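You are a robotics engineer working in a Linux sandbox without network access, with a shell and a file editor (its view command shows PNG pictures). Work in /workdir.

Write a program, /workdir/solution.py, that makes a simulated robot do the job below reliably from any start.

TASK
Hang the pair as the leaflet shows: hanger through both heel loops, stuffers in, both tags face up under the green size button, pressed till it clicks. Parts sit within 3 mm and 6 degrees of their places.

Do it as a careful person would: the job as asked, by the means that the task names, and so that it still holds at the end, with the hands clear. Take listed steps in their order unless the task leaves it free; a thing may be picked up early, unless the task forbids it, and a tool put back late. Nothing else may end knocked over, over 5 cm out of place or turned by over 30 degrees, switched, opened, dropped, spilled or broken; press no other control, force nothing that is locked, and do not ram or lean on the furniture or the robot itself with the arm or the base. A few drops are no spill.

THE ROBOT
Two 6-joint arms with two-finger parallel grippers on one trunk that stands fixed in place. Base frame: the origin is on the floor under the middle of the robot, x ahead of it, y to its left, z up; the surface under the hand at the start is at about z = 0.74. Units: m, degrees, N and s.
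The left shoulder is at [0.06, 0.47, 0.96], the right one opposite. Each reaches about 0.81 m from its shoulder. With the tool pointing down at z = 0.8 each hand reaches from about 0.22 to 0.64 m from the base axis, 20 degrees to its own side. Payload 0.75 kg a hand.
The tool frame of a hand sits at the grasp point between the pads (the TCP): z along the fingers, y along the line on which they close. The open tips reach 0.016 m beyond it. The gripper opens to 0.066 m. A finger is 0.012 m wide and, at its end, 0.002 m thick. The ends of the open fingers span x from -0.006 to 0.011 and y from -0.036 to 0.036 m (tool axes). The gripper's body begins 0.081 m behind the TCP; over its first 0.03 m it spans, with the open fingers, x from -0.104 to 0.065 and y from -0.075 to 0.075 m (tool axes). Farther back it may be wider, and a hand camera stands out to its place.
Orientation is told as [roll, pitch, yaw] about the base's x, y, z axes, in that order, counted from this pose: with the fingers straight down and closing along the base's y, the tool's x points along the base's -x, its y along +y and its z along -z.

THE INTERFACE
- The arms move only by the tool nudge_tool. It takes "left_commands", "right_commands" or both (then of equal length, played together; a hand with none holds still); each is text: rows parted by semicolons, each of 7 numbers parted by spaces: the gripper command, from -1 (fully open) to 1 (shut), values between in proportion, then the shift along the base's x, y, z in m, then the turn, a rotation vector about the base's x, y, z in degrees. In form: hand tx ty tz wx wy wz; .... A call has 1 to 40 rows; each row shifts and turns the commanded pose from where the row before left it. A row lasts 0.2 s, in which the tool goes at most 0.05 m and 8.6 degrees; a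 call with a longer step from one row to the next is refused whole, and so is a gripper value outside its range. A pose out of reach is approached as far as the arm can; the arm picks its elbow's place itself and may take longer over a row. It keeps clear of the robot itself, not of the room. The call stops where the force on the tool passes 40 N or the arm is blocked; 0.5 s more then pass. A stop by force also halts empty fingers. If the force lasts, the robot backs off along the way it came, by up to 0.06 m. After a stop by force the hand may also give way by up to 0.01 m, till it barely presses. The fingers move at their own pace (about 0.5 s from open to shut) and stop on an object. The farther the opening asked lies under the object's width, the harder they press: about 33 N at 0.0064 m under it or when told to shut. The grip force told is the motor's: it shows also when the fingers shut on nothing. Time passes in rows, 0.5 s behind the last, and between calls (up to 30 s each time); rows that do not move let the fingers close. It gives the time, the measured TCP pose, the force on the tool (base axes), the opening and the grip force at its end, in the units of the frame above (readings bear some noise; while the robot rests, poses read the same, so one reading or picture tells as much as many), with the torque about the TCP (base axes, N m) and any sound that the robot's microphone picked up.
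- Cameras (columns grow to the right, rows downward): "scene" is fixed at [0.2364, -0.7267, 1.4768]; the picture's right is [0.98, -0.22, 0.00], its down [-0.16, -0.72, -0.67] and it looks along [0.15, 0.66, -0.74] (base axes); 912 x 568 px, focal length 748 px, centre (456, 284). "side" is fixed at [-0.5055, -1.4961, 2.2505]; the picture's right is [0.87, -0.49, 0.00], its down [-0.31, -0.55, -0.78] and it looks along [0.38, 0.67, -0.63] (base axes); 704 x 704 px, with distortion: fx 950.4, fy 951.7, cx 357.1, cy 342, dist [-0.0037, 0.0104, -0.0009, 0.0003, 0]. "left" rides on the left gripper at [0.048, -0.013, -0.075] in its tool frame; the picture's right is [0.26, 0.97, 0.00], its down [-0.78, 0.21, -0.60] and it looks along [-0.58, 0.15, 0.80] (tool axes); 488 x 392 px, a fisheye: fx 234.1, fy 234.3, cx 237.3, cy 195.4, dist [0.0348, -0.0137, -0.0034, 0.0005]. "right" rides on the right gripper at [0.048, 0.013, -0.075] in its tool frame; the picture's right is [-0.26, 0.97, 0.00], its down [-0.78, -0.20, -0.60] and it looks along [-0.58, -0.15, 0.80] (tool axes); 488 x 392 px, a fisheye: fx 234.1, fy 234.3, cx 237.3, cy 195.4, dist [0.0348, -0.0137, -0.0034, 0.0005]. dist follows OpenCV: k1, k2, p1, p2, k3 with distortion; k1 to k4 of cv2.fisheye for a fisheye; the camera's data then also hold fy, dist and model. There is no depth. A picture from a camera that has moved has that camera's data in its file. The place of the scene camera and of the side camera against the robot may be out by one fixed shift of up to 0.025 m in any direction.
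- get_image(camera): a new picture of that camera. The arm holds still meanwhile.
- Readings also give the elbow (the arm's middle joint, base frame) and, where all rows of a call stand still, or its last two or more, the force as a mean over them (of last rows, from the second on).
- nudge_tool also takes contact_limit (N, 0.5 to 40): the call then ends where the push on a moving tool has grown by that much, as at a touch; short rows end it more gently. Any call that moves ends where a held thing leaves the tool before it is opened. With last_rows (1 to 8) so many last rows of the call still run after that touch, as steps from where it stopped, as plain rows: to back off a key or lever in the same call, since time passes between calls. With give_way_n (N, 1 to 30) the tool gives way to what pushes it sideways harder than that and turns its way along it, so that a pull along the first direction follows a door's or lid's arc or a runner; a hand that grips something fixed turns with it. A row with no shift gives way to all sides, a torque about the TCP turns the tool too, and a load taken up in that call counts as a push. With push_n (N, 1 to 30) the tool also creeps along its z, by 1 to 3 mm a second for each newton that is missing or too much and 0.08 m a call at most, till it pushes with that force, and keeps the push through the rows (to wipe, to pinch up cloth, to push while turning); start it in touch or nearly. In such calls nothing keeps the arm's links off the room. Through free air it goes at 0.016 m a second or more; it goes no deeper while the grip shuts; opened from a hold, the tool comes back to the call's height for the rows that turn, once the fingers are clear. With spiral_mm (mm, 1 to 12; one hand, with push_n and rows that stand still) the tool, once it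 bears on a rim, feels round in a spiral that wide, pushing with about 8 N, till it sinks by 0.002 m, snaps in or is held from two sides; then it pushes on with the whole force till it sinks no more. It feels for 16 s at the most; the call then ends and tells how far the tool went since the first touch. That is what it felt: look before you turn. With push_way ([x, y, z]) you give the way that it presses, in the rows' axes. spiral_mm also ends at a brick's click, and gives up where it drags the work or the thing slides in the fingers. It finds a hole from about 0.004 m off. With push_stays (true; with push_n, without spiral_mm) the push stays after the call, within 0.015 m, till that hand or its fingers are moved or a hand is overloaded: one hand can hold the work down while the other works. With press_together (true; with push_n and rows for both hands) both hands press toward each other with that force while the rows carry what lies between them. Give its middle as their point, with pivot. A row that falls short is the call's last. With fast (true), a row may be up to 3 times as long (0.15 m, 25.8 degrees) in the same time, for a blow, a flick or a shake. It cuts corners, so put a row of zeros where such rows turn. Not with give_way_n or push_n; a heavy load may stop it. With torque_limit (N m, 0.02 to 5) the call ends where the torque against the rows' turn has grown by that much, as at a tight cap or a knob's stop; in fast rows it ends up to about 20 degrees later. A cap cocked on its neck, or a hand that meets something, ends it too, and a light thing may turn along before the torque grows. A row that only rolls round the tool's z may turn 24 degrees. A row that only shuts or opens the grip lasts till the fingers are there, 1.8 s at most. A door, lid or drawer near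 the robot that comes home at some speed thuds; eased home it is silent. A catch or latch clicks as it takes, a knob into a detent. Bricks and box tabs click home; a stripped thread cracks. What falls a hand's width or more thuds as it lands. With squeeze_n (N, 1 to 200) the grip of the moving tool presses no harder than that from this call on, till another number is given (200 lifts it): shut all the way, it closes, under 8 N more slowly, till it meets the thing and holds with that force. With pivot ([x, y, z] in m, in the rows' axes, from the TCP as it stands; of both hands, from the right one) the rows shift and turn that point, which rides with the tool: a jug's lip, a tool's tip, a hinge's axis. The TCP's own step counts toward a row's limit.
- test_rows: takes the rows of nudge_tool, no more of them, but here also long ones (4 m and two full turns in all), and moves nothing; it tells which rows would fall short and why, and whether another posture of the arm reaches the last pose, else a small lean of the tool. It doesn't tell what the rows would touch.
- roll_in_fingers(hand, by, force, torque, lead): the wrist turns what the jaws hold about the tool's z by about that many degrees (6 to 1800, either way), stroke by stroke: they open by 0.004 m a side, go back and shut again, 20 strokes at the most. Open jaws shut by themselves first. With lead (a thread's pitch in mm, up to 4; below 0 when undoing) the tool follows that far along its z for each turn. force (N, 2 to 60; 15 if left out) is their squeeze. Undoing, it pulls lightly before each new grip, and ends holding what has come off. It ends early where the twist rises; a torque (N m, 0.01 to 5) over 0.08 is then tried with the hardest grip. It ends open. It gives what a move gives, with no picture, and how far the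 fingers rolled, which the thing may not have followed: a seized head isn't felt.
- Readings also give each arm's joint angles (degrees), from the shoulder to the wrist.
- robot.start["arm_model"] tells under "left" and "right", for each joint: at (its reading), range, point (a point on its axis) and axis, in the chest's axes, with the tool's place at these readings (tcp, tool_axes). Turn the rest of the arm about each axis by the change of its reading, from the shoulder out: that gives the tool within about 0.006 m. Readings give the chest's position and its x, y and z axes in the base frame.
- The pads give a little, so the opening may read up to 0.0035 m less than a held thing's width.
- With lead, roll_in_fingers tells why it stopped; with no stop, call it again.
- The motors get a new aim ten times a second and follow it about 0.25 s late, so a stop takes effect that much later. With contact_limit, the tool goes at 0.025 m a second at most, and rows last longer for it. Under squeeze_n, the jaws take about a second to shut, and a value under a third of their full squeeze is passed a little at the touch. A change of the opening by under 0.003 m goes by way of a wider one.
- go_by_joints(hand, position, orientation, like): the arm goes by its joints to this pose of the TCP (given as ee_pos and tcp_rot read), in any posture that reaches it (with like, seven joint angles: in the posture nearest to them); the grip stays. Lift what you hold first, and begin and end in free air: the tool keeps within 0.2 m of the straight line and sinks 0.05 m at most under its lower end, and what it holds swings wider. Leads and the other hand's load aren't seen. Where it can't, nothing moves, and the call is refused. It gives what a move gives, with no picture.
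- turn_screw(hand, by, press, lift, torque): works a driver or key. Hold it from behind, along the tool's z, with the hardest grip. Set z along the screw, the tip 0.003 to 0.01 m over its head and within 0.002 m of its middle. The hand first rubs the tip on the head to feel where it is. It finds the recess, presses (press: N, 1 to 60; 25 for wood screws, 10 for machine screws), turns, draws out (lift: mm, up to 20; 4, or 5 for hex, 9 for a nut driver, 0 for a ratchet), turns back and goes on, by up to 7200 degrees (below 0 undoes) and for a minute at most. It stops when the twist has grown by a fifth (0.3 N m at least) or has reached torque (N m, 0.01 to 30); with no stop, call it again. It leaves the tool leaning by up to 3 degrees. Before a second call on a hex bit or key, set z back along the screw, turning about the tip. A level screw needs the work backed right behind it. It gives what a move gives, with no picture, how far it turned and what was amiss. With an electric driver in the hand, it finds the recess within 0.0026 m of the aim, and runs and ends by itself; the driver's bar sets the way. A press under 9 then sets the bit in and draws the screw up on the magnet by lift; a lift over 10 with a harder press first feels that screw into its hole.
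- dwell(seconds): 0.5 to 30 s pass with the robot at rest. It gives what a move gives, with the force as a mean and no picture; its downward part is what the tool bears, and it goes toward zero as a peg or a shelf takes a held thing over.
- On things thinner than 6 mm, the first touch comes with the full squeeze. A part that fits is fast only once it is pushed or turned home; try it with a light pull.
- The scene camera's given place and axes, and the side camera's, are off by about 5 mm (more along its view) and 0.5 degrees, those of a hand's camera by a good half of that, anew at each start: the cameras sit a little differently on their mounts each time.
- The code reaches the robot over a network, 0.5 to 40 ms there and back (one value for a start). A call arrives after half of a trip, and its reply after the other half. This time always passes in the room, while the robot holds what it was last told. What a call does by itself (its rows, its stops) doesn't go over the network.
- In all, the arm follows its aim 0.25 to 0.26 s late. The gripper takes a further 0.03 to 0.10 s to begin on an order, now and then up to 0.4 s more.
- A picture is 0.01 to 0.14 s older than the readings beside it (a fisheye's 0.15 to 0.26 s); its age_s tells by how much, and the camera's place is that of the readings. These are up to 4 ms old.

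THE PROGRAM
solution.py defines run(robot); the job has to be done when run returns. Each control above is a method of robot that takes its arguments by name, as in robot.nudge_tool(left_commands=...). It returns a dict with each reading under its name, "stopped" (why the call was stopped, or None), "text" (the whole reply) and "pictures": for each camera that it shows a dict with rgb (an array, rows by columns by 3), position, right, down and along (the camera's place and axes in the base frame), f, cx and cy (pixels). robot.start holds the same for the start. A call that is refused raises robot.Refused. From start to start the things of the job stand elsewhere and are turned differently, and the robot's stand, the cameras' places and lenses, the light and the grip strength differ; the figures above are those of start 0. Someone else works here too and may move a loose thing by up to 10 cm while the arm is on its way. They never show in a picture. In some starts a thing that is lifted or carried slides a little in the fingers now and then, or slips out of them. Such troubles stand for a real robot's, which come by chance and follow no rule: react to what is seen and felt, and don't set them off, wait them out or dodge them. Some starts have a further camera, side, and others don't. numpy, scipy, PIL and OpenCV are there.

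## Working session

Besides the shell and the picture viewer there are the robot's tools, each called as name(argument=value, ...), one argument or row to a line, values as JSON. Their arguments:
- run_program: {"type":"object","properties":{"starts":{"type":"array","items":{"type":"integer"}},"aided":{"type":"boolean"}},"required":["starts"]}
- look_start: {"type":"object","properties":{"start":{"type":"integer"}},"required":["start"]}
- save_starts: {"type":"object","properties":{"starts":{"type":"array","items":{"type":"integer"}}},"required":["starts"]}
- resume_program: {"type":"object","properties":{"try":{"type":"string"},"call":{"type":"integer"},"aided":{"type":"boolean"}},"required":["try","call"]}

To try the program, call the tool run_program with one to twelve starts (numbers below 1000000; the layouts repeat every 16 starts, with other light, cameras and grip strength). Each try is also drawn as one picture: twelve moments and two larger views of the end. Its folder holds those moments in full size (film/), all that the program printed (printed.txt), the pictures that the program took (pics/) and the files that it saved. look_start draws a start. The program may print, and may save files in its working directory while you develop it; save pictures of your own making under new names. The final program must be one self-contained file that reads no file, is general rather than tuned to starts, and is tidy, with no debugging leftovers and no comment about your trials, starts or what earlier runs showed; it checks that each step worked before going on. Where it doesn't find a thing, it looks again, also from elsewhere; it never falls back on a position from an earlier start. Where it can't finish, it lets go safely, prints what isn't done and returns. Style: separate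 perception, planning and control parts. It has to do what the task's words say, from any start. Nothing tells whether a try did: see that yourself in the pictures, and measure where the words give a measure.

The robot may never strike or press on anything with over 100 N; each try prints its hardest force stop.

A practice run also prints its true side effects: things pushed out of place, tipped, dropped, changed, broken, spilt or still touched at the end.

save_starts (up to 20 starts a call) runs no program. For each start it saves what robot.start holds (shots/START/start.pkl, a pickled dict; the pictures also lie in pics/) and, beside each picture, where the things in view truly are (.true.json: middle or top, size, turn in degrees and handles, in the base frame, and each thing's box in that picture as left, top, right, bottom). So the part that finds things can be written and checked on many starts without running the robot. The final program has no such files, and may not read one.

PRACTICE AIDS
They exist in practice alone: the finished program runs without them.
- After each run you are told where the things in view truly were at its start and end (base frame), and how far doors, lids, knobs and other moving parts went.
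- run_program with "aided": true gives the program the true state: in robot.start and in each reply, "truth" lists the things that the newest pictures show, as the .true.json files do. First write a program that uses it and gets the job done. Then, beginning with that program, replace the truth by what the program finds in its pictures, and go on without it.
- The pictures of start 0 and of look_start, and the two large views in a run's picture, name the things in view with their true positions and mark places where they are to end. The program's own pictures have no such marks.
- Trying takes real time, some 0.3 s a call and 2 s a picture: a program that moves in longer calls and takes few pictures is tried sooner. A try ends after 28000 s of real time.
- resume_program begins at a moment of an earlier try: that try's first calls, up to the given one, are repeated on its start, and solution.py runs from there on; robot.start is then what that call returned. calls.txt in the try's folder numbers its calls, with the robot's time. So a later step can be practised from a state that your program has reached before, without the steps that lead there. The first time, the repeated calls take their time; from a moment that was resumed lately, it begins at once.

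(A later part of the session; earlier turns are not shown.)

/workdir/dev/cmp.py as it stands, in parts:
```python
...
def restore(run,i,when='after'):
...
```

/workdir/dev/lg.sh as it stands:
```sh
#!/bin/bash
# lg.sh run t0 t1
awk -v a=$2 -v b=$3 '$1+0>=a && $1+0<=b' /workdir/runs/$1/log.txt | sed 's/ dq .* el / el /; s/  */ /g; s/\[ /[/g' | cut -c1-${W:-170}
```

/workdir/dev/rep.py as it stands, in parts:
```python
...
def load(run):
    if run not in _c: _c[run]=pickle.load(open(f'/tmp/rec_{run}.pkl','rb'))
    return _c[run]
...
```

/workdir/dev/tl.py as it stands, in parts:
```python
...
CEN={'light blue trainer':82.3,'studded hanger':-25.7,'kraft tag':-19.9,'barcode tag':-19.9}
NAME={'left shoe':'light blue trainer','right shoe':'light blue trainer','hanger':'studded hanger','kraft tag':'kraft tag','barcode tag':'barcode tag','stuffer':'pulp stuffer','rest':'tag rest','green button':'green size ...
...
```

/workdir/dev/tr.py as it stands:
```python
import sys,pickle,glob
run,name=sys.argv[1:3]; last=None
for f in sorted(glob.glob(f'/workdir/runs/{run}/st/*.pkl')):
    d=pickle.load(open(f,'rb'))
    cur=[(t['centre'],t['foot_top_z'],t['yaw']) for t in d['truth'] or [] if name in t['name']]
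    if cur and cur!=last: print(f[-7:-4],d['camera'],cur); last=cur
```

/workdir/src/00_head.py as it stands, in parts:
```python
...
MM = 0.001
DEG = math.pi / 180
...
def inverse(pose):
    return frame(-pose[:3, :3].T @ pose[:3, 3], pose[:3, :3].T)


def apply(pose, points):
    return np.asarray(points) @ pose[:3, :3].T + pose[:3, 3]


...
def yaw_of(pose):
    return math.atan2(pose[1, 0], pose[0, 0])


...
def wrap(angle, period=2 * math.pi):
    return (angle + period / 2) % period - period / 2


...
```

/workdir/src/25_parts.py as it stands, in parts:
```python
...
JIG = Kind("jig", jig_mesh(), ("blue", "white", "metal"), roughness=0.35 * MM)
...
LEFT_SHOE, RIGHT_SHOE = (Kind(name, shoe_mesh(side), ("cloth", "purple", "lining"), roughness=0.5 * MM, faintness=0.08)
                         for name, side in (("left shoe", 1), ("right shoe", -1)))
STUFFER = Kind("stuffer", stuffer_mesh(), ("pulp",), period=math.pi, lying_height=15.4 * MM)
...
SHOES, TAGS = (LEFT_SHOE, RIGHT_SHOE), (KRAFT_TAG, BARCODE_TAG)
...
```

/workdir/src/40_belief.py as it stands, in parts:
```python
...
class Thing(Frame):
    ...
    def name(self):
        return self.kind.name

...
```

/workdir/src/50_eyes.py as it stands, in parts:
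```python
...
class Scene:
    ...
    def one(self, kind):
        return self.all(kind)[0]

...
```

View /workdir/v/o.png

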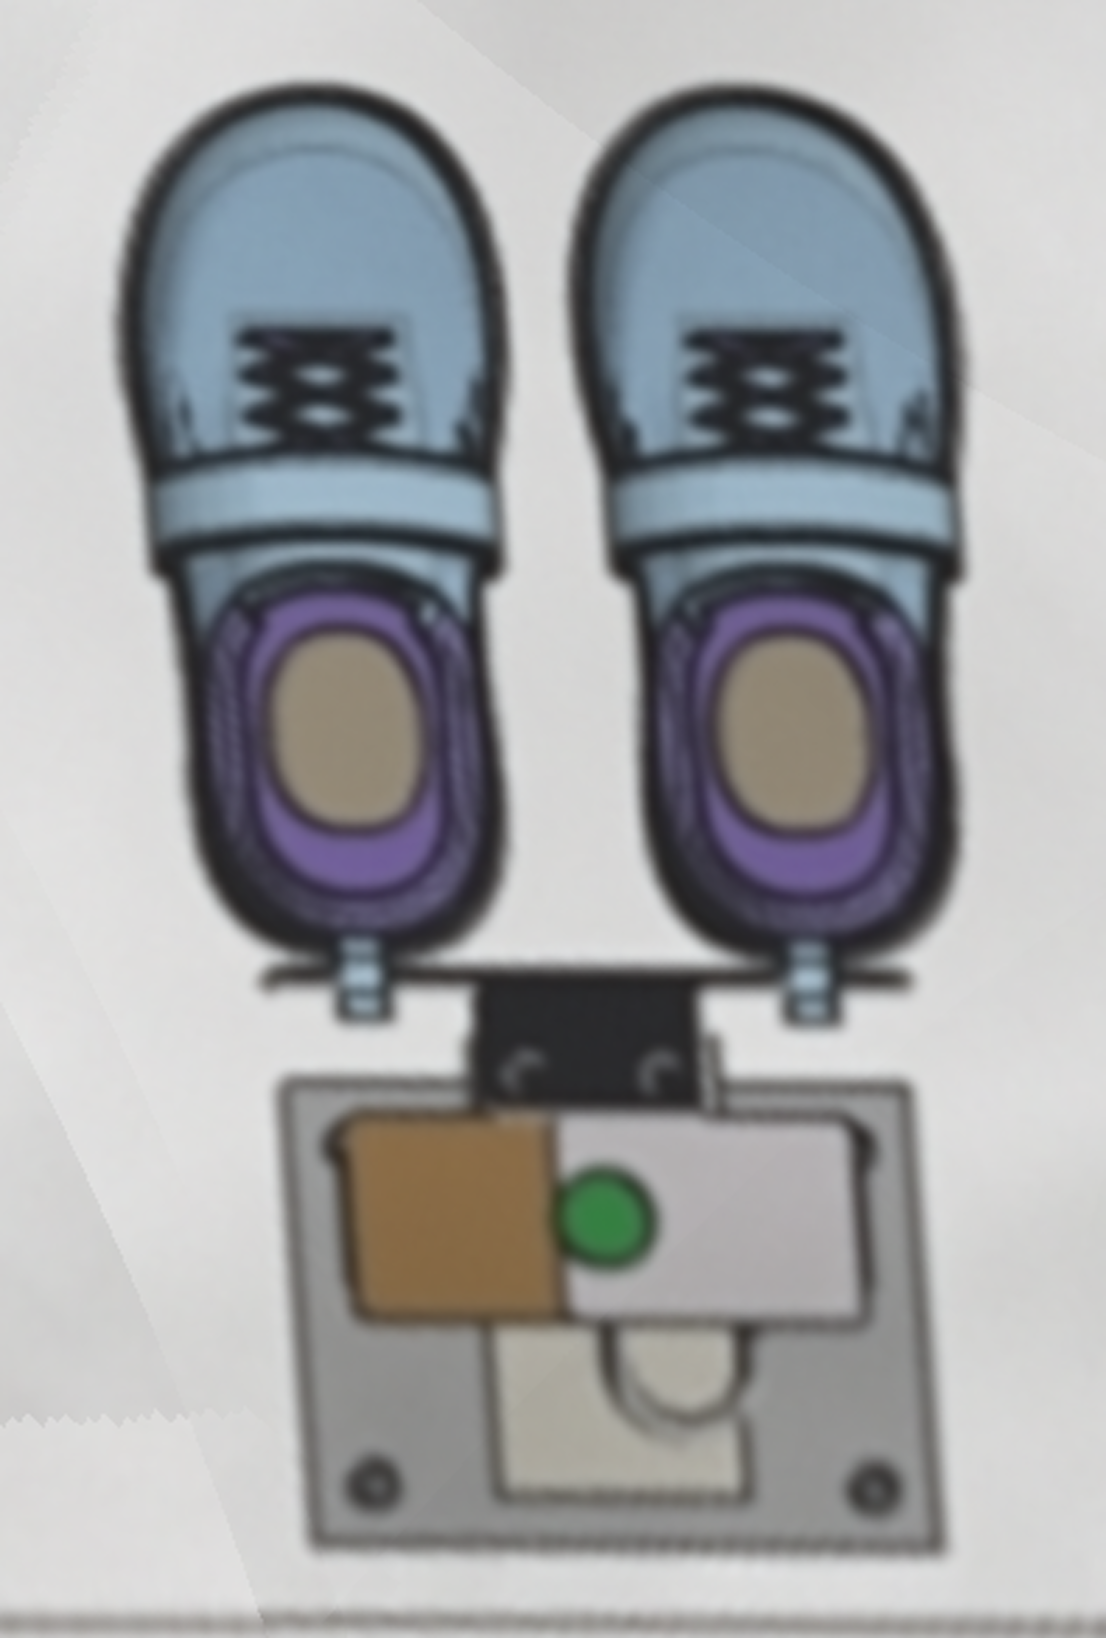

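```bash
cd /workdir/dev && cat > bias.py <<'EOF'
import sys; runs=sys.argv[1:]; sys.argv=sys.argv[:1]
from cmp import *
rows={}
for run in runs:
    fs=sorted(glob.glob(f'/workdir/runs/{run}/st/*.pkl'))
    T={}
    for f in fs[-2:]:
        t=pickle.load(open(f,'rb'))['truth']
        for n in set(x['name'] for x in t):
            c=[x for x in t if x['name']==n]
            if len(c)>=len(T.get(n,[])): T[n]=c
    sc,d,pic=restore(run,len(fs)); J=sc.one(JIG).pose
    h=T['studded hanger'][0]; JT=np.round((np.array(h["centre"][:2])*1e3-(6,0))/50)*50+(6+25.7,0)
    line=run+' jigyaw %.1f'%(yaw_of(J)/DEG)
    for t in sc.things:
        if t.kind in SHOES or t.kind is STUFFER:
            m=apply(inverse(J)@t.pose,[CEN.get(NAME[t.name],0)*MM,0,0.032*(t.kind is STUFFER)])[:2]/MM
            x=min(T[NAME[t.name]],key=lambda x:np.linalg.norm(np.array(x['centre'][:2])*1e3-JT-m)); tr=np.array(x['centre'][:2])*1e3-JT
            key=(t.name[-4:],int(np.sign(m[1]))); nom=np.array([100.3 if t.kind in SHOES else 65.3,43*key[1]])
            ye=wrap(yaw_of(inverse(J)@t.pose),math.pi)/DEG; yt=wrap((x['yaw']+90)*DEG,math.pi)/DEG
            rows.setdefault(key,[]).append(np.r_[tr-nom,yt,m-tr,ye-yt])
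for k,v in sorted(rows.items()):
    v=np.array(v); print(k); print(np.round(v,1).T); print(' mean',v.mean(0),'sd',v.std(0))
print(LEFT_SHOE.mesh.vertices.min(0)/MM,LEFT_SHOE.mesh.vertices.max(0)/MM,LEFT_SHOE.mesh.centre/MM)
EOF
python bias.py $(cd ../runs; ls -d 02[0-3]_*)
```

```text
('ffer', -1)
[[-201.  -201.     3.     1.     0.     0.     0.     0.    -2.     1.     0.     0.     2.     0.    -1.     1. ]
 [  67.    67.    -2.    -1.     1.    -1.    -1.    -3.    -1.     0.     2.     1.    -2.    -1.    -1.    -2. ]
 [ -34.   -34.     1.     2.     0.     0.     0.     0.    -1.     1.    -1.    -1.     0.     0.     0.    -1. ]
 [  99.7   73.6   -0.4   -0.4   -0.2    0.2   -0.5   -0.1   -0.1   -0.6   -0.5   -0.1   -1.1   -0.2    0.3   -0.1]
 [-199.9 -129.5    0.5   -0.5   -0.2   -0.5   -0.5    0.2   -0.2    0.5   -0.9    0.     0.7    0.    -0.4   -0.1]
 [   1.8   62.    -0.2   -0.1    0.8   -0.1    1.5   -0.3    0.6   -0.5    1.4    0.1   -1.     1.     0.4    1.3]]
 mean [-24.81   7.69  -4.25  10.59 -20.67   4.29] sd [66.6  22.45 11.27 29.11 55.84 14.92]
('ffer', 1)
[[ 3.   3.  -1.   1.   2.   1.  -1.  -1.   1.   2.  -1.   0.  -1.   2. ]
 [ 1.  -1.   2.   0.   1.   0.   0.   2.   2.   2.   0.   1.   4.   0. ]
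 [-1.   0.   0.   0.   2.  -1.   0.   1.   1.   1.   0.   0.   0.   0. ]
 [-0.8  0.   0.1 -0.8 -0.3 -0.4 -0.4 -0.7 -0.1 -0.3  0.1  0.2  0.1 -0.5]
 [ 0.5 -0.5  0.1  0.3  0.2 -0.  -0.1 -0.4 -0.4  0.  -0.2  0.1 -0.   0.2]
 [ 0.4  0.5  0.1  0.7 -1.2  1.   0.2  0.6 -0.1 -0.5  0.2  0.3  0.2  0. ]]
 mean [ 0.71  1.    0.21 -0.28 -0.01  0.18] sd [1.48 1.25 0.77 0.32 0.28 0.51]
('shoe', -1)
[[-100.  -100.     1.     0.    -1.    -1.    -1.    -1.    -3.    -1.    -1.     0.     0.    -1.     0.     0. ]
 [ 162.   162.     0.     0.    -1.     0.     0.    -1.     0.    -1.     0.     1.     0.     1.    -1.    -1. ]
 [  37.    37.     1.     1.     0.     1.     1.     1.     1.     2.     1.    -1.     0.     0.     0.     1. ]
 [  88.4   53.3   -0.3   -0.2    0.5    0.2    0.2   -0.     0.9    1.1    0.     0.1   -0.1    0.2   -0.6    0.6]
 [-169.4 -207.4    0.9    0.7    0.3    0.7    0.6    0.5    0.9    0.9   -0.2    0.6    0.     0.3    0.9    0.2]
 [ -36.6  -26.3    0.1    0.1    0.1   -0.7   -0.8   -0.2   -0.4   -0.5   -0.9    0.2    0.3    0.1    0.2   -0.4]]
 mean [-13.06  20.06   5.19   9.02 -23.1   -4.12] sd [32.87 53.65 12.04 24.18 62.84 10.49]
('shoe', 1)
[[ 1.   1.  -1.   0.   0.   0.  -1.  -1.   0.   0.   0.   0.   0.   1. ]
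 [ 0.   1.   1.   0.   2.  -1.  -1.   1.   1.   1.  -1.   0.   3.   0. ]
 [ 0.   0.   1.   1.   2.   1.   0.   1.   2.   0.   1.   1.   0.   1. ]
 [-0.   0.4 -0.  -0.3  0.3 -0.4 -0.1  0.1  0.5  0.3 -0.   0.3 -0.1 -0.1]
 [-0.4 -1.  -0.4 -0.1 -0.5 -0.6  0.2 -0.9 -0.3 -0.4 -0.3  0.1 -0.6 -0.6]
 [-0.3  0.3 -0.3  0.2 -0.1 -0.6  0.5 -0.2 -0.5 -0.3  0.2 -0.3  0.1 -0.3]]
 mean [ 0.    0.5   0.79  0.05 -0.42 -0.12] sd [0.65 1.12 0.67 0.26 0.31 0.31]
[ -7.58 -35.98  -0.13] [173.4   37.31  84.6 ] [82.91  0.67 42.23]
```

```bash
cd /workdir && dev/lg.sh 023_start12 336 418 | cut -c1-175; cd dev; python tr.py 023_start12 "light blue trainer" | tail -22; python tr.py 023_start12 "pulp stuffer" | tail -28
```

```text
 340.1 mv r n15 138.6mm err [-1.5 -0.1 2. ] [-0.1 0.1 0. ] el 77 F [-0.6, -0.7, -1.2]
 340.1 pic 78 call 201 right 0.2s *stu:0.57/113/0 rig:0.41/211/0 han:0.44/165/1 lef:0.40/260/1 jig:0.36/110/2 stu:0.44/45/0
 340.1 in hand [0.4 -0.22 1.03] [0.1 0.67 -0.59] gap 29.7
 342.2 mv r n4 22.6mm err [0.4 -0.7 -2.3] [-0.3 0.2 -0. ] el 78 F [2.0, -1.0, -1.8]
 343.4 mv r n1 2.5mm err [0.6 0.5 0. ] [0.2 -0.2 -0.1] el 79 F [9.8, 5.0, 1.2]
 343.4 pic 79 call 204 right 0.2s *stu:0.56/116/0 rig:0.45/218/0 han:0.50/160/1 lef:0.41/260/2 jig:0.37/70/1 stu:0.55/50/0
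 343.4 in hand [0.48 -0.16 0.9 ] [0.17 0.68 -0.58] gap 29.7
 343.4 steered [0.19 0.65 -0.02] [0.03 -0.05 0.02]
 346.3 mv r n8 47.0mm err [-0.5 0.8 1. ] [0.1 0.1 -0. ] el 82 F [-8.0, -3.4, -2.2]
 346.3 pic 80 call 206 right 0.2s *stu:0.59/86/0 han:0.52/161/1 rig:0.45/214/0 lef:0.45/257/2 jig:0.32/59/1 stu:0.56/59/0
 346.3 in hand [0.46 -0.17 0.89] [0.19 0.68 -0.51] gap 29.7
 346.3 steered [-0.56 1.03 0.43] [0.01 -0. -0.03]
 347.6 mv r n1 7.2mm err [0.5 0.9 0.8] [0. -0.3 -0.1] el 82 F [-6.8, -2.9, -2.1]
 348.7 mv r n1 1.1mm err [0.1 1.3 0.2] [0. -0. -0.2] el 82 F [4.4, 3.5, -0.5]
 349.8 mv r n1 1.2mm err [-0.1 1. 0.1] [0.1 -0. -0.2] el 82 F [3.6, 2.1, -2.1]
 350.9 mv r n1 1.5mm err [-0.6 0.6 1.1] [0. -0.1 -0.1] el 82 F [-3.4, -1.3, -1.8]
 350.9 pic 81 call 211 right 0.2s *stu:0.59/76/0 han:0.54/166/3 rig:0.44/203/1 jig:0.33/50/1 lef:0.44/249/1 stu:0.56/61/1
 350.9 in hand [0.42 -0.17 0.75] [0.2 0.67 -0.41] gap 29.7
 350.9 brought stuffer 4.2 mm 0.2 0.4 deg [-0.06 1.23 3.94] el 82
 352.3 mv r n1 1.9mm err [-0.1 0.7 1.3] [0.1 -0.2 -0. ] el 82 F [4.7, 2.6, -0.4]
 353.4 mv r n1 1.5mm err [-0.4 0.4 1. ] [-0. -0. -0.] el 82 F [-5.4, -2.4, -2.1]
 354.6 mv r n1 0.5mm err [-0.2 0.7 0.2] [0.2 -0. 0.1] el 82 F [-0.1, 0.8, -1.1]
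 355.7 mv r n1 1.4mm err [0.1 0.5 1.1] [0.1 -0.1 0.2] el 82 F [-5.9, -3.9, -2.0]
 355.7 pic 82 call 216 right 0.2s *stu:0.58/76/0 han:0.58/152/1 rig:0.44/209/0 jig:0.32/50/2 lef:0.44/242/1 stu:0.57/61/0
 355.7 in hand [0.41 -0.16 0.66] [0.21 0.67 -0.35] gap 29.7
 355.7 brought stuffer 3.7 mm 0.1 0.4 deg [-0.24 0.85 3.6 ] el 82
 358.8 mv r n4 28.2mm err [-0.3 -0.1 -0.1] [0.1 -0. 0. ] el 81 F [-6.8, -3.7, -3.1]
 358.8 pic 83 call 219 right 0.2s han:0.52/171/0 rig:0.46/260/0 lef:0.41/260/1 jig:0.38/66/1 stu:0.54/54/0 *stu:0.49/77/11
 358.8 PLACED stuffer 2.6 mm 0.3 3.5 deg [-0.19 0.61 0.07]
 358.8 pic 84 call 220 scene 0.3s res:-0.20/8/0! rig:0.48/260/1 lef:0.40/156/0 jig:0.68/260/0 han:0.69/164/1 stu:0.10/18/0! stu:-0.27/4/0! gre:0.60/30/0
 358.8 CARRY stuffer right final tip [0. 0. 52.] lean 10b roll 0 cost 1.0 from [489. -243. 764.] -1 to [489. -243. 764.] -1 call 220
 369.0 mv r n37 22.1mm err [0.3 -0.3 0.8] [-0. -0. -0.2] el 88 F [4.6, 2.6, 0.4]
 369.0 pic 85 call 223 right 0.3s rig:0.48/259/3 lef:0.45/224/1 han:0.69/225/0 jig:0.50/251/2 res:0.37/21/1 stu:0.59/36/0 *stu:0.54/93/1
 371.6 mv r n6 32.8mm err [0.4 -1.1 -0.5] [0. 0. -0.1] el 91 F [5.2, 3.2, -2.1]
 371.6 pic 86 call 225 right 0.2s rig:0.42/225/2 lef:0.50/220/1 han:0.66/220/1 jig:0.42/258/2 res:-0.20/8/0! stu:0.64/27/0 *stu:0.58/118/1
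 371.6 steered [0.1 -0.88 -0.62] [0.01 -0.1 -0.12]
 373.8 mv r n4 19.9mm err [-0.3 -1.5 -0.8] [-0.3 0.2 0.1] el 91 F [-0.6, -0.2, -1.7]
 374.9 mv r n1 1.5mm err [0.4 -0.6 0.2] [-0.1 0. 0. ] el 91 F [0.5, -1.2, -1.8]
 374.9 pic 87 call 228 right 0.2s rig:0.42/222/1 lef:0.44/163/2 han:0.63/225/0 jig:0.41/258/2 res:-0.24/5/0! stu:0.66/24/0 *stu:0.57/141/1
 374.9 steered [0.07 -0.42 -0.48] [-0.18 -0.1 -0.21]
 376.7 shut 12 gap 29.7 12.9
 376.7 pic 88 call 230 right 0.2s *stu:0.55/107/0 rig:0.38/194/1 lef:0.42/177/2 han:0.64/202/0 jig:0.35/228/2 res:-0.18/10/0! stu:0.65/25/0
 376.7 in hand [0.11 -0.18 -0.29] [0.17 -0.05 -0.2 ] gap 29.7
 378.0 mv r n1 5.3mm err [-0. 1.1 0.2] [0.1 -0.1 0.1] el 94 F [2.0, 1.5, 0.1]
 379.2 mv r n1 1.2mm err [-0.2 1.3 0.1] [0. -0.1 0.1] el 94 F [5.2, 2.8, 0.5]
 380.3 mv r n1 1.3mm err [-0.2 1.2 0.2] [0.1 -0.1 0.1] el 94 F [4.3, 3.3, 0.8]
 381.4 mv r n1 1.3mm err [-0.3 1.2 0.1] [-0. -0. 0.2] el 94 F [2.5, 1.9, 0.3]
 381.4 pic 89 call 235 right 0.2s *stu:0.60/107/0 rig:0.35/190/6 lef:0.40/179/3 han:0.63/206/1 jig:0.39/204/3 res:0.26/23/1! stu:0.71/32/0
 381.4 in hand [0.13 -0.14 -0.33] [0.19 -0.02 -0.26] gap 29.7
 381.4 brought stuffer 2.8 mm 0.4 0.2 deg [-0.62 1.59 2.33] el 94
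 382.8 mv r n1 1.4mm err [-0.1 0.7 -0. ] [0.2 -0.1 0.1] el 94 F [1.4, 1.1, -1.1]
 383.9 mv r n1 0.7mm err [0.1 0.8 0.2] [0.1 -0. -0.1] el 94 F [0.5, 0.4, -1.0]
 385.0 mv r n1 0.8mm err [-0.1 1. 0.2] [0.2 -0.1 -0.2] el 94 F [0.7, 1.1, -1.6]
 386.1 mv r n1 1.1mm err [-0.5 1. 0.1] [0.2 0. 0. ] el 94 F [-0.6, -0.5, -0.9]
 386.1 pic 90 call 240 right 0.3s *stu:0.61/107/0 rig:0.35/192/7 lef:0.41/176/2 han:0.66/208/0 jig:0.41/236/2 res:0.29/24/1 stu:0.71/29/0
 386.1 in hand [0.14 -0.12 -0.35] [0.2 -0.02 -0.3 ] gap 29.7
 386.1 brought stuffer 2.9 mm 0.3 0.4 deg [-0.57 1.22 2.61] el 94
 390.0 mv r n4 30.2mm err [0.3 1.1 -1.8] [0.2 -0.2 0.2] el 93 F [0.4, 0.0, -2.2]
 390.0 pic 91 call 244 right 0.2s rig:0.42/242/3 lef:0.48/230/1 han:0.66/223/0 jig:0.43/257/1 res:0.35/18/0 stu:0.63/28/0 *stu:0.59/109/9
 390.0 PLACED stuffer 2.8 mm 0.1 2.5 deg [-0.42 1.44 0.13]
 390.0 pic 92 call 245 scene 0.6s res:0.58/31/0 rig:0.49/260/1 lef:0.49/117/0 jig:0.67/260/0 han:0.71/155/0 stu:-0.19/9/0! stu:-0.30/3/0! gre:0.61/18/0
 390.0 CARRY stuffer right final tip [0. 0. 52.] lean 10b roll 0 cost 1.0 from [489. -241. 764.] -1 to [489. -243. 764.] -1 call 245
 393.2 mv r n4 22.0mm err [-1. -0.5 -0.9] [-0.1 0.2 -0. ] el 90 F [-8.7, -6.0, -4.3]
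 393.2 pic 93 call 247 right 0.2s rig:0.47/260/4 lef:0.44/226/0 han:0.70/222/0 jig:0.48/240/1 res:0.31/21/0 stu:0.60/42/1 *stu:0.52/93/1
 395.5 mv r n5 30.4mm err [-0.2 0.3 0.2] [-0.1 -0. 0.1] el 91 F [4.6, 3.3, -1.6]
 395.5 pic 94 call 249 right 0.2s rig:0.41/234/4 lef:0.49/221/2 han:0.67/225/1 jig:0.43/260/2 res:-0.17/12/0! stu:0.63/28/0 *stu:0.57/116/0
 395.5 steered [0.09 1.34 0.57] [0.12 -0.14 0.13]
 397.7 mv r n4 21.0mm err [-1.3 -0.1 -0.6] [-0.1 0.2 0.1] el 93 F [-8.0, -5.0, -1.8]
 398.8 mv r n1 1.3mm err [0. 0.9 -0.1] [0.1 -0.1 0.2] el 93 F [8.6, 5.2, -4.1]
 398.8 pic 95 call 252 right 0.2s rig:0.41/223/1 lef:0.43/171/1 han:0.63/231/1 jig:0.42/259/1 res:-0.21/7/0! stu:0.67/27/0 *stu:0.59/141/1
 398.8 steered [-0.08 0.88 -0.14] [0.2 -0.29 0.02]
 400.5 shut 12 gap 29.7 10.0
 400.5 pic 96 call 254 right 0.2s *stu:0.55/105/2 rig:0.41/201/4 lef:0.42/176/1 han:0.64/203/0 jig:0.38/228/2 res:-0.17/12/0! stu:0.69/26/0
 400.5 in hand [0.43 0.44 -0.54] [-0.06 -0.46 -0.03] gap 29.7
 401.8 mv r n1 3.5mm err [-0.1 1.7 2.4] [0.2 -0.4 0.1] el 93 F [4.2, 3.8, 0.8]
 402.9 mv r n1 3.4mm err [-0.1 1.1 0.1] [-0.1 -0.1 -0.2] el 93 F [5.5, 4.1, 0.0]
 404.0 mv r n1 1.0mm err [-0.7 0.7 -0.2] [-0.2 0. -0.3] el 93 F [1.0, 0.2, -0.5]
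 405.2 mv r n1 1.0mm err [-0.2 0.9 0.3] [0.1 -0.1 -0.1] el 93 F [-3.3, -0.8, -2.5]
 405.2 pic 97 call 259 right 0.2s *stu:0.57/106/1 rig:0.39/191/6 lef:0.40/178/4 han:0.64/200/2 jig:0.37/210/2 res:0.14/21/0! stu:0.68/35/0
 405.2 in hand [0.42 0.33 -0.55] [-0.16 -0.4 -0. ] gap 29.7
 405.2 brought stuffer 3.0 mm 0.3 1.9 deg [-0.51 1.02 2.52] el 93
 406.5 mv r n1 0.5mm err [-0.1 0.9 0.2] [0.2 -0. -0.2] el 93 F [1.7, 1.3, -2.2]
 407.6 mv r n1 1.0mm err [0.4 0.9 0.1] [0.1 -0.2 -0.2] el 93 F [1.5, 1.1, -0.9]
 408.7 mv r n1 0.9mm err [-0.4 0.6 0.1] [0. 0. -0.1] el 93 F [-0.2, -0.5, -1.5]
 409.8 mv r n1 0.8mm err [0.2 1.1 0.3] [0.1 -0.1 -0.1] el 93 F [-6.5, -4.4, -3.0]
 409.8 pic 98 call 264 right 0.3s *stu:0.55/106/0 rig:0.39/188/5 lef:0.41/178/2 han:0.64/197/1 jig:0.37/204/2 res:0.23/24/1! stu:0.68/29/0
 409.8 in hand [0.39 0.26 -0.5 ] [-0.22 -0.32 -0.05] gap 29.7
 409.8 brought stuffer 3.8 mm 0.0 1.8 deg [0.15 1.57 3.03] el 93
 411.2 mv r n1 1.0mm err [-0.1 0.4 0.3] [0. -0.1 0.2] el 93 F [-9.5, -4.5, -1.7]
 412.3 mv r n1 0.5mm err [0.4 0.3 0.4] [0.2 0.1 0.1] el 93 F [-10.4, -5.1, -3.7]
 413.4 mv r n1 1.2mm err [0.4 -1.2 -0.9] [-0.2 0.1 0.1] el 92 F [3.3, 0.8, -1.3]
 414.6 mv r n1 1.6mm err [0.8 -1. -0. ] [-0. -0. -0.] el 92 F [3.1, 1.3, -1.2]
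 414.6 pic 99 call 269 right 0.2s *stu:0.60/105/0 rig:0.37/190/4 lef:0.41/171/1 han:0.66/201/0 jig:0.37/199/1 res:0.19/19/1! stu:0.68/31/0
 414.6 in hand [0.35 0.2 -0.47] [-0.28 -0.27 -0.08] gap 29.7
 414.6 brought stuffer 2.1 mm 0.1 2.3 deg [0.12 -0.92 1.72] el 92
 417.6 mv r n4 31.3mm err [0.6 0.8 0.5] [0.1 -0.2 0.1] el 91 F [-4.9, -3.3, -2.3]
 417.6 pic 100 call 272 right 0.2s rig:0.40/249/3 lef:0.46/237/0 han:0.68/219/0 jig:0.43/257/1 res:0.28/19/1 stu:0.64/28/0 *stu:0.49/107/2
 417.6 PLACED stuffer 0.4 mm 0.1 0.8 deg [-0.17 -0.7 0.15]
 417.6 pic 101 call 273 scene 0.4s res:0.59/37/0 rig:0.50/260/0 lef:0.47/130/0 jig:0.68/260/0 han:0.72/157/0 stu:-0.17/12/0! stu:-0.24/5/0! gre:0.59/24/0
 417.6 CARRY right shoe right final tip [64. 0. 48.] lean 0b roll 0 cost 0.6 from [441. -240. 740.] -1 to [443. -244. 740.] -1 call 273
040 right [([0.534, -0.126, 0.814], [0.769, 0.86], -89.0), ([0.411, -0.328, 0.782], [0.74, 0.823], -71.0)]
041 right [([0.533, -0.127, 0.787], [0.741, 0.833], -89.0), ([0.411, -0.328, 0.782], [0.74, 0.823], -71.0)]
042 right [([0.531, -0.142, 0.786], [0.74, 0.832], -89.0), ([0.411, -0.328, 0.782], [0.74, 0.823], -71.0)]
043 right [([0.532, -0.156, 0.786], [0.74, 0.832], -89.0), ([0.411, -0.328, 0.782], [0.74, 0.823], -71.0)]
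044 right [([0.532, -0.156, 0.783], [0.739, 0.827], -89.0), ([0.411, -0.328, 0.782], [0.74, 0.823], -71.0)]
045 right [([0.532, -0.157, 0.782], [0.74, 0.823], -89.0), ([0.411, -0.328, 0.782], [0.74, 0.823], -71.0)]
050 right [([0.532, -0.157, 0.782], [0.74, 0.823], -89.0), ([0.411, -0.328, 0.782], [0.74, 0.824], -71.0)]
051 right [([0.532, -0.157, 0.782], [0.74, 0.823], -89.0), ([0.413, -0.328, 0.806], [0.764, 0.848], -71.0)]
052 right [([0.532, -0.157, 0.782], [0.74, 0.823], -89.0), ([0.53, -0.275, 0.869], [0.823, 0.914], -90.0)]
053 right [([0.532, -0.157, 0.782], [0.74, 0.823], -89.0), ([0.532, -0.274, 0.816], [0.771, 0.861], -90.0)]
054 right [([0.532, -0.157, 0.782], [0.74, 0.823], -89.0), ([0.532, -0.272, 0.787], [0.742, 0.833], -90.0)]
055 right [([0.532, -0.157, 0.782], [0.74, 0.823], -89.0), ([0.532, -0.258, 0.788], [0.742, 0.833], -90.0)]
056 right [([0.532, -0.157, 0.782], [0.74, 0.823], -89.0), ([0.531, -0.243, 0.787], [0.743, 0.832], -90.0)]
057 right [([0.532, -0.157, 0.782], [0.74, 0.823], -89.0), ([0.532, -0.243, 0.784], [0.74, 0.827], -90.0)]
058 right [([0.532, -0.157, 0.782], [0.74, 0.823], -89.0), ([0.531, -0.243, 0.782], [0.74, 0.823], -90.0)]
096 right [([0.532, -0.157, 0.782], [0.74, 0.823], -89.0), ([0.531, -0.242, 0.782], [0.74, 0.823], -90.0)]
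097 right [([0.532, -0.157, 0.782], [0.74, 0.823], -89.0), ([0.53, -0.241, 0.782], [0.74, 0.823], -91.0)]
105 right [([0.532, -0.157, 0.782], [0.74, 0.823], -89.0), ([0.53, -0.24, 0.782], [0.74, 0.824], -91.0)]
106 right [([0.532, -0.157, 0.782], [0.74, 0.823], -89.0), ([0.532, -0.243, 0.784], [0.739, 0.828], -90.0)]
107 right [([0.532, -0.157, 0.782], [0.74, 0.823], -89.0), ([0.532, -0.242, 0.786], [0.741, 0.831], -90.0)]
108 right [([0.532, -0.157, 0.782], [0.74, 0.823], -89.0), ([0.531, -0.242, 0.782], [0.74, 0.824], -90.0)]
109 right [([0.532, -0.157, 0.782], [0.74, 0.823], -89.0), ([0.531, -0.242, 0.782], [0.74, 0.823], -90.0)]
032 right [([0.319, -0.16, 0.772], [0.74, 0.804], -74.0), ([0.542, -0.354, 0.772], [0.74, 0.804], 91.0)]
064 right [([0.32, -0.159, 0.797], [0.765, 0.83], -74.0), ([0.542, -0.354, 0.772], [0.74, 0.804], 91.0)]
065 right [([0.5, -0.157, 0.871], [0.838, 0.904], -90.0), ([0.542, -0.354, 0.772], [0.74, 0.804], 91.0)]
066 right [([0.498, -0.156, 0.852], [0.819, 0.885], -90.0), ([0.542, -0.354, 0.772], [0.74, 0.804], 91.0)]
067 right [([0.498, -0.156, 0.802], [0.769, 0.835], -90.0), ([0.542, -0.354, 0.772], [0.74, 0.804], 91.0)]
068 right [([0.498, -0.156, 0.797], [0.764, 0.83], -90.0), ([0.542, -0.354, 0.772], [0.74, 0.804], 91.0)]
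069 right [([0.497, -0.156, 0.797], [0.764, 0.83], -90.0), ([0.542, -0.354, 0.772], [0.74, 0.804], 91.0)]
070 right [([0.497, -0.156, 0.795], [0.762, 0.828], -90.0), ([0.542, -0.354, 0.772], [0.74, 0.804], 91.0)]
076 right [([0.497, -0.156, 0.795], [0.762, 0.828], -90.0), ([0.541, -0.354, 0.772], [0.74, 0.804], 91.0)]
077 right [([0.497, -0.156, 0.795], [0.762, 0.828], -90.0), ([0.542, -0.353, 0.798], [0.766, 0.83], 91.0)]
078 right [([0.497, -0.156, 0.795], [0.762, 0.828], -90.0), ([0.497, -0.244, 0.874], [0.841, 0.907], 89.0)]
079 right [([0.497, -0.156, 0.795], [0.762, 0.828], -90.0), ([0.499, -0.242, 0.852], [0.819, 0.885], 89.0)]
080 right [([0.497, -0.156, 0.795], [0.762, 0.828], -90.0), ([0.497, -0.242, 0.806], [0.773, 0.839], 89.0)]
081 right [([0.497, -0.156, 0.795], [0.762, 0.828], -90.0), ([0.497, -0.243, 0.8], [0.767, 0.833], 89.0)]
082 right [([0.497, -0.156, 0.795], [0.762, 0.828], -90.0), ([0.497, -0.243, 0.799], [0.766, 0.832], 89.0)]
083 right [([0.497, -0.156, 0.795], [0.762, 0.828], -90.0), ([0.497, -0.241, 0.795], [0.762, 0.828], 89.0)]
089 right [([0.497, -0.156, 0.795], [0.762, 0.828], -90.0), ([0.496, -0.242, 0.797], [0.764, 0.83], 89.0)]
090 right [([0.497, -0.156, 0.795], [0.762, 0.828], -90.0), ([0.496, -0.242, 0.797], [0.764, 0.831], 89.0)]
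091 right [([0.497, -0.156, 0.795], [0.762, 0.828], -90.0), ([0.496, -0.24, 0.795], [0.762, 0.828], 89.0)]
096 right [([0.497, -0.156, 0.795], [0.762, 0.828], -90.0), ([0.496, -0.239, 0.795], [0.762, 0.828], 89.0)]
097 right [([0.497, -0.156, 0.795], [0.762, 0.828], -90.0), ([0.496, -0.24, 0.797], [0.763, 0.83], 89.0)]
098 right [([0.497, -0.156, 0.795], [0.762, 0.828], -90.0), ([0.496, -0.24, 0.797], [0.764, 0.831], 89.0)]
099 right [([0.497, -0.156, 0.795], [0.762, 0.828], -90.0), ([0.496, -0.241, 0.796], [0.763, 0.829], 89.0)]
100 right [([0.497, -0.156, 0.795], [0.762, 0.828], -90.0), ([0.495, -0.242, 0.795], [0.762, 0.828], 89.0)]
105 right [([0.497, -0.156, 0.795], [0.762, 0.828], -90.0), ([0.495, -0.24, 0.795], [0.762, 0.828], 88.0)]
106 right [([0.497, -0.156, 0.795], [0.762, 0.828], -90.0), ([0.497, -0.244, 0.796], [0.763, 0.828], 89.0)]
107 right [([0.497, -0.156, 0.795], [0.762, 0.828], -90.0), ([0.497, -0.244, 0.798], [0.765, 0.83], 89.0)]
108 right [([0.497, -0.156, 0.795], [0.762, 0.828], -90.0), ([0.497, -0.244, 0.795], [0.762, 0.828], 90.0)]
```

```bash
cd /workdir && awk '$1>=336 && $1<=418' runs/023_start12/log.txt | grep " mv " | sed 's/  */ /g' | cut -d' ' -f2- | sed 's/ F .*//; s/err.*dq/dq/' | cut -c1-190; cat dev/aerr.py | head -40
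```

```text
340.1 mv r n15 138.6mm dq [ 9. -5.52 -5.36 2.43 9. 9. ] qe [ 0.07 -0.32 0.14 -0.02 0.26 0.05] trim [-0.13 0.12 0.09 0.16] el 77
342.2 mv r n4 22.6mm dq [-0.01 1.52 1.92 0.11 -3.59 -0.26] qe [-0.03 0.35 -0.14 -0.18 0.06 0.05] trim [-0.17 0.13 -0.07 0.2 ] el 78
343.4 mv r n1 2.5mm dq [ 0.03 -0.27 0. 0.18 0.09 -0.05] qe [ 0.01 -0.04 0.06 0.05 -0.29 0.09] trim [-0.16 0.13 -0.06 0.2 ] el 79
346.3 mv r n8 47.0mm dq [-0.15 3.45 3.64 0.14 -7.02 -0.49] qe [ 0.07 -0.1 -0.02 0.12 0.13 0.04] trim [-0.14 0.13 -0.02 0.21] el 82
347.6 mv r n1 7.2mm dq [-0.1 0.84 0. 0.03 -0.44 -0.2 ] qe [ 0.1 -0.08 -0.03 -0.09 -0.16 0.25] trim [-0.14 0.13 -0.02 0.21] el 82
348.7 mv r n1 1.1mm dq [-0.1 0. 0. 0.08 0.26 -0.25] qe [ 0.12 0.05 -0.15 0.02 0.02 0.32] trim [-0.14 0.13 -0.02 0.21] el 82
349.8 mv r n1 1.2mm dq [-0.12 0. 0. -0.03 0.17 -0.31] qe [ 0.08 0.01 -0.05 0.08 -0.05 0.25] trim [-0.14 0.13 -0.02 0.21] el 82
350.9 mv r n1 1.5mm dq [-0.09 0.13 0. -0.07 0.01 -0.26] qe [ 0.11 -0.22 0.15 -0.03 -0.04 0.24] trim [-0.14 0.13 -0.02 0.21] el 82
352.3 mv r n1 1.9mm dq [-0.1 0.2 0. 0.02 -0. -0.34] qe [ 0.08 -0.2 0.08 -0.01 -0.09 0.12] trim [-0.14 0.13 -0.02 0.21] el 82
353.4 mv r n1 1.5mm dq [-0.08 0.15 0. 0.01 -0.01 -0.12] qe [ 0.09 -0.12 -0.01 -0.06 0.11 0.15] trim [-0.14 0.13 -0.02 0.21] el 82
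354.6 mv r n1 0.5mm dq [-0.08 0. 0. 0.05 -0.02 -0.14] qe [ 0.02 -0.04 0.03 0.16 -0.07 -0.13] trim [-0.14 0.13 -0.02 0.21] el 82
355.7 mv r n1 1.4mm dq [-0.03 0.14 0. -0.16 -0.06 0.12] qe [ 0.05 -0.12 -0.01 0.01 0.01 -0.12] trim [-0.14 0.13 -0.02 0.21] el 82
358.8 mv r n4 28.2mm dq [ 0. -2.37 -1.67 -0.1 4.04 0.23] qe [-0.02 -0.09 0.2 0.08 -0.19 -0.11] trim [-0.1 0.07 -0. 0.19] el 81
369.0 mv r n37 22.1mm dq [ 4.36 -6.26 7.15 -9. -6.65 -9. ] qe [-0.02 -0.04 -0.1 -0.05 0.15 0.16] trim [-0.09 0.08 0.03 0.2 ] el 88
371.6 mv r n6 32.8mm dq [ 0.41 2.46 2.85 -1.04 -5.65 1.54] qe [-0.14 0.02 0.08 0.02 -0.1 -0.01] trim [-0.09 0.07 0.02 0.18] el 91
373.8 mv r n4 19.9mm dq [ 0.08 2.03 0.79 -0.21 -2.71 0.38] qe [-0.1 0.09 -0. -0.1 0.23 -0.16] trim [-0.11 0.07 -0.02 0.18] el 91
374.9 mv r n1 1.5mm dq [ 0.21 0. 0. -0.27 -0.25 0.52] qe [-0.07 0.02 -0.07 -0.01 0.1 -0.1 ] trim [-0.11 0.07 -0.02 0.18] el 91
378.0 mv r n1 5.3mm dq [-1.97 -1.83 2.92 4.42 -3.57 -4.25] qe [ 0.1 -0.04 0.04 0.04 -0.18 -0. ] trim [-0.11 0.07 -0.02 0.18] el 94
379.2 mv r n1 1.2mm dq [-0.15 0. 0. 0.08 0.13 -0.15] qe [ 0.17 -0.01 0.01 -0.09 -0.14 0.17] trim [-0.11 0.07 -0.02 0.18] el 94
380.3 mv r n1 1.3mm dq [-0.17 0. 0. 0.09 0.12 -0.17] qe [ 0.12 -0.04 0.06 0.04 -0.2 0.03] trim [-0.11 0.07 -0.02 0.18] el 94
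381.4 mv r n1 1.3mm dq [-0.14 0. 0. 0.02 0.13 -0.09] qe [ 0.15 0.04 -0.09 -0.03 0.05 0. ] trim [-0.11 0.07 -0.02 0.18] el 94
382.8 mv r n1 1.4mm dq [-0.1 0. 0. -0.19 0.06 0.42] qe [ 0.02 -0.04 0.1 0.17 -0.23 -0.18] trim [-0.11 0.07 -0.02 0.18] el 94
383.9 mv r n1 0.7mm dq [-0.02 0. 0. -0.19 0.1 0.21] qe [ 0.04 0.01 -0.07 0.13 -0.02 0.04] trim [-0.11 0.07 -0.02 0.18] el 94
385.0 mv r n1 0.8mm dq [-0.07 0. 0. -0.04 0.11 -0.15] qe [ 0.07 -0.03 0.03 0.13 -0.16 0.18] trim [-0.11 0.07 -0.02 0.18] el 94
386.1 mv r n1 1.1mm dq [-0.09 0. 0. -0.07 0.13 -0.24] qe [ 0.07 -0.03 0.04 0.21 -0.08 -0.08] trim [-0.11 0.07 -0.02 0.18] el 94
390.0 mv r n4 30.2mm dq [-0. -2.92 -1.62 0.2 4.54 -0.31] qe [ 0.04 0.14 0.2 0.14 -0.65 -0.16] trim [-0.17 0.01 -0.04 0.16] el 93
393.2 mv r n4 22.0mm dq [ 1.38 -0.75 -3.46 -2.8 5.96 2.19] qe [ 0.01 -0.02 0.21 0. -0. 0.05] trim [-0.17 -0.01 -0.03 0.1 ] el 90
395.5 mv r n5 30.4mm dq [ 0.17 2.88 1.62 -0.53 -4.54 0.91] qe [ 0.09 -0. -0.02 -0.13 0.05 0.07] trim [-0.17 -0.01 -0.03 0.11] el 91
397.7 mv r n4 21.0mm dq [-0.12 2.02 1.07 -0.3 -2.88 0.45] qe [ 0.05 -0.03 0.15 0.05 0.06 -0.11] trim [-0.16 -0.02 -0.02 0.06] el 93
398.8 mv r n1 1.3mm dq [-0.02 0. 0. -0.23 -0.31 0.28] qe [ 0.05 0.01 -0. 0.11 -0.14 -0.16] trim [-0.16 -0.02 -0.02 0.06] el 93
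401.8 mv r n1 3.5mm dq [-1.52 -0.28 0. 3.67 0.14 -3.53] qe [ 0.19 -0.36 0.16 -0.02 -0.27 0.06] trim [-0.16 -0.02 -0.02 0.06] el 93
402.9 mv r n1 3.4mm dq [-0.2 0.29 0. -0.17 0.08 0.12] qe [ 0.19 0.01 -0.04 -0.22 -0.05 0.55] trim [-0.16 -0.02 -0.02 0.06] el 93
404.0 mv r n1 1.0mm dq [-0.2 0. 0. 0.29 0.1 -0.62] qe [ 0.19 0.02 -0.01 -0.25 0.1 0.59] trim [-0.16 -0.02 -0.02 0.06] el 93
405.2 mv r n1 1.0mm dq [-0.17 0. 0. 0.18 -0.11 -0.51] qe [ 0.09 -0.04 0.03 0.02 -0.09 0.21] trim [-0.16 -0.02 -0.02 0.06] el 93
406.5 mv r n1 0.5mm dq [-0.11 0. 0. 0.21 0.07 -0.44] qe [ 0.07 -0.02 -0.01 0.1 -0.08 0.18] trim [-0.16 -0.02 -0.02 0.06] el 93
407.6 mv r n1 1.0mm dq [-0.1 0. 0. -0.04 0.1 -0.25] qe [ 0.08 0.01 -0.02 -0.03 -0.17 0.27] trim [-0.16 -0.02 -0.02 0.06] el 93
408.7 mv r n1 0.9mm dq [-0.08 0. 0. 0.04 0.2 -0.28] qe [ 0.08 -0.02 -0. 0.02 0.03 0.15] trim [-0.16 -0.02 -0.02 0.06] el 93
409.8 mv r n1 0.8mm dq [-0.11 0. 0. 0.07 -0.02 -0.24] qe [ 0.11 0.03 -0.1 -0.02 -0.05 0.19] trim [-0.16 -0.02 -0.02 0.06] el 93
411.2 mv r n1 1.0mm dq [-0.12 0. 0. 0.22 0.26 -0.19] qe [ 0.06 -0.07 0.07 -0.04 -0.11 -0.09] trim [-0.16 -0.02 -0.02 0.06] el 93
412.3 mv r n1 0.5mm dq [-0.11 0. 0. 0.16 0.03 -0.04] qe [-0.11 0.01 -0.12 0.37 0.07 -0.44] trim [-0.16 -0.02 -0.02 0.06] el 93
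413.4 mv r n1 1.2mm dq [ 0.24 0.14 0. -0.74 0.04 0.83] qe [-0.11 0.18 -0.12 -0.11 0.16 -0.11] trim [-0.16 -0.02 -0.02 0.06] el 92
414.6 mv r n1 1.6mm dq [ 0.28 0. 0. -0.28 -0.07 0.52] qe [-0.14 0.03 -0.05 -0.03 -0. -0.08] trim [-0.16 -0.02 -0.02 0.06] el 92
417.6 mv r n4 31.3mm dq [-0. -2.97 -1.68 0.2 4.64 -0.33] qe [ 0.07 -0. -0.08 -0.07 -0.11 0.05] trim [-0.16 0. -0.02 0.07] el 91
from shapes import *
import exlib as X, frest
def dq(v):
    T=v.pose@inverse(v.mount); h=v.cam; R=toolpose(v.d,h)
    q0=X.ik(h,R[:3,3],R[:3,:3],0.61); q1=X.ik(h,T[:3,3],T[:3,:3],0.62) if np.linalg.norm(T[:3,3]-X.LT*T[:3,2]-X.shoulder(h))<.605 else None
    return q0,(q1-q0 if q1 is not None else None)
if __name__=='__main__':
  np.set_printoptions(suppress=True,linewidth=200,precision=2)
  views=load('005_start0','hanger','tags','button'); P,poses=pickle.load(open('v/rest.pkl','rb'))
  for v,p in zip(views,poses):
    v.pose=p; q,e=dq(v); c=X.ik(v.cam,*v.d['cmd'][v.cam],0.61); print(q.round(0),e,(q-c))
  v1=load('006_start1','c'); P=dict(JIG); P.update(bz=5.5,cx0=-72,cx1=-18,cy=19.5,dx0=-82.5,dx1=6.8,dz0=62.5,dz1=70.2,wx0=-41.3,wx1=-15.4,wy0=25,wy1=50.3,wz0=62.7,wz1=74.7,pz=79,pt=82,X=395.,Y=-55.,A=0.)
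  build=lambda P:[(jig(P),flat(P['X']*MM,P['Y']*MM,TABLE_Z,P['A']*DEG))]
  montage([overlay(v,build(P),size=480,pad=60) for v in v1[::10]],4,'v/m.png')
```

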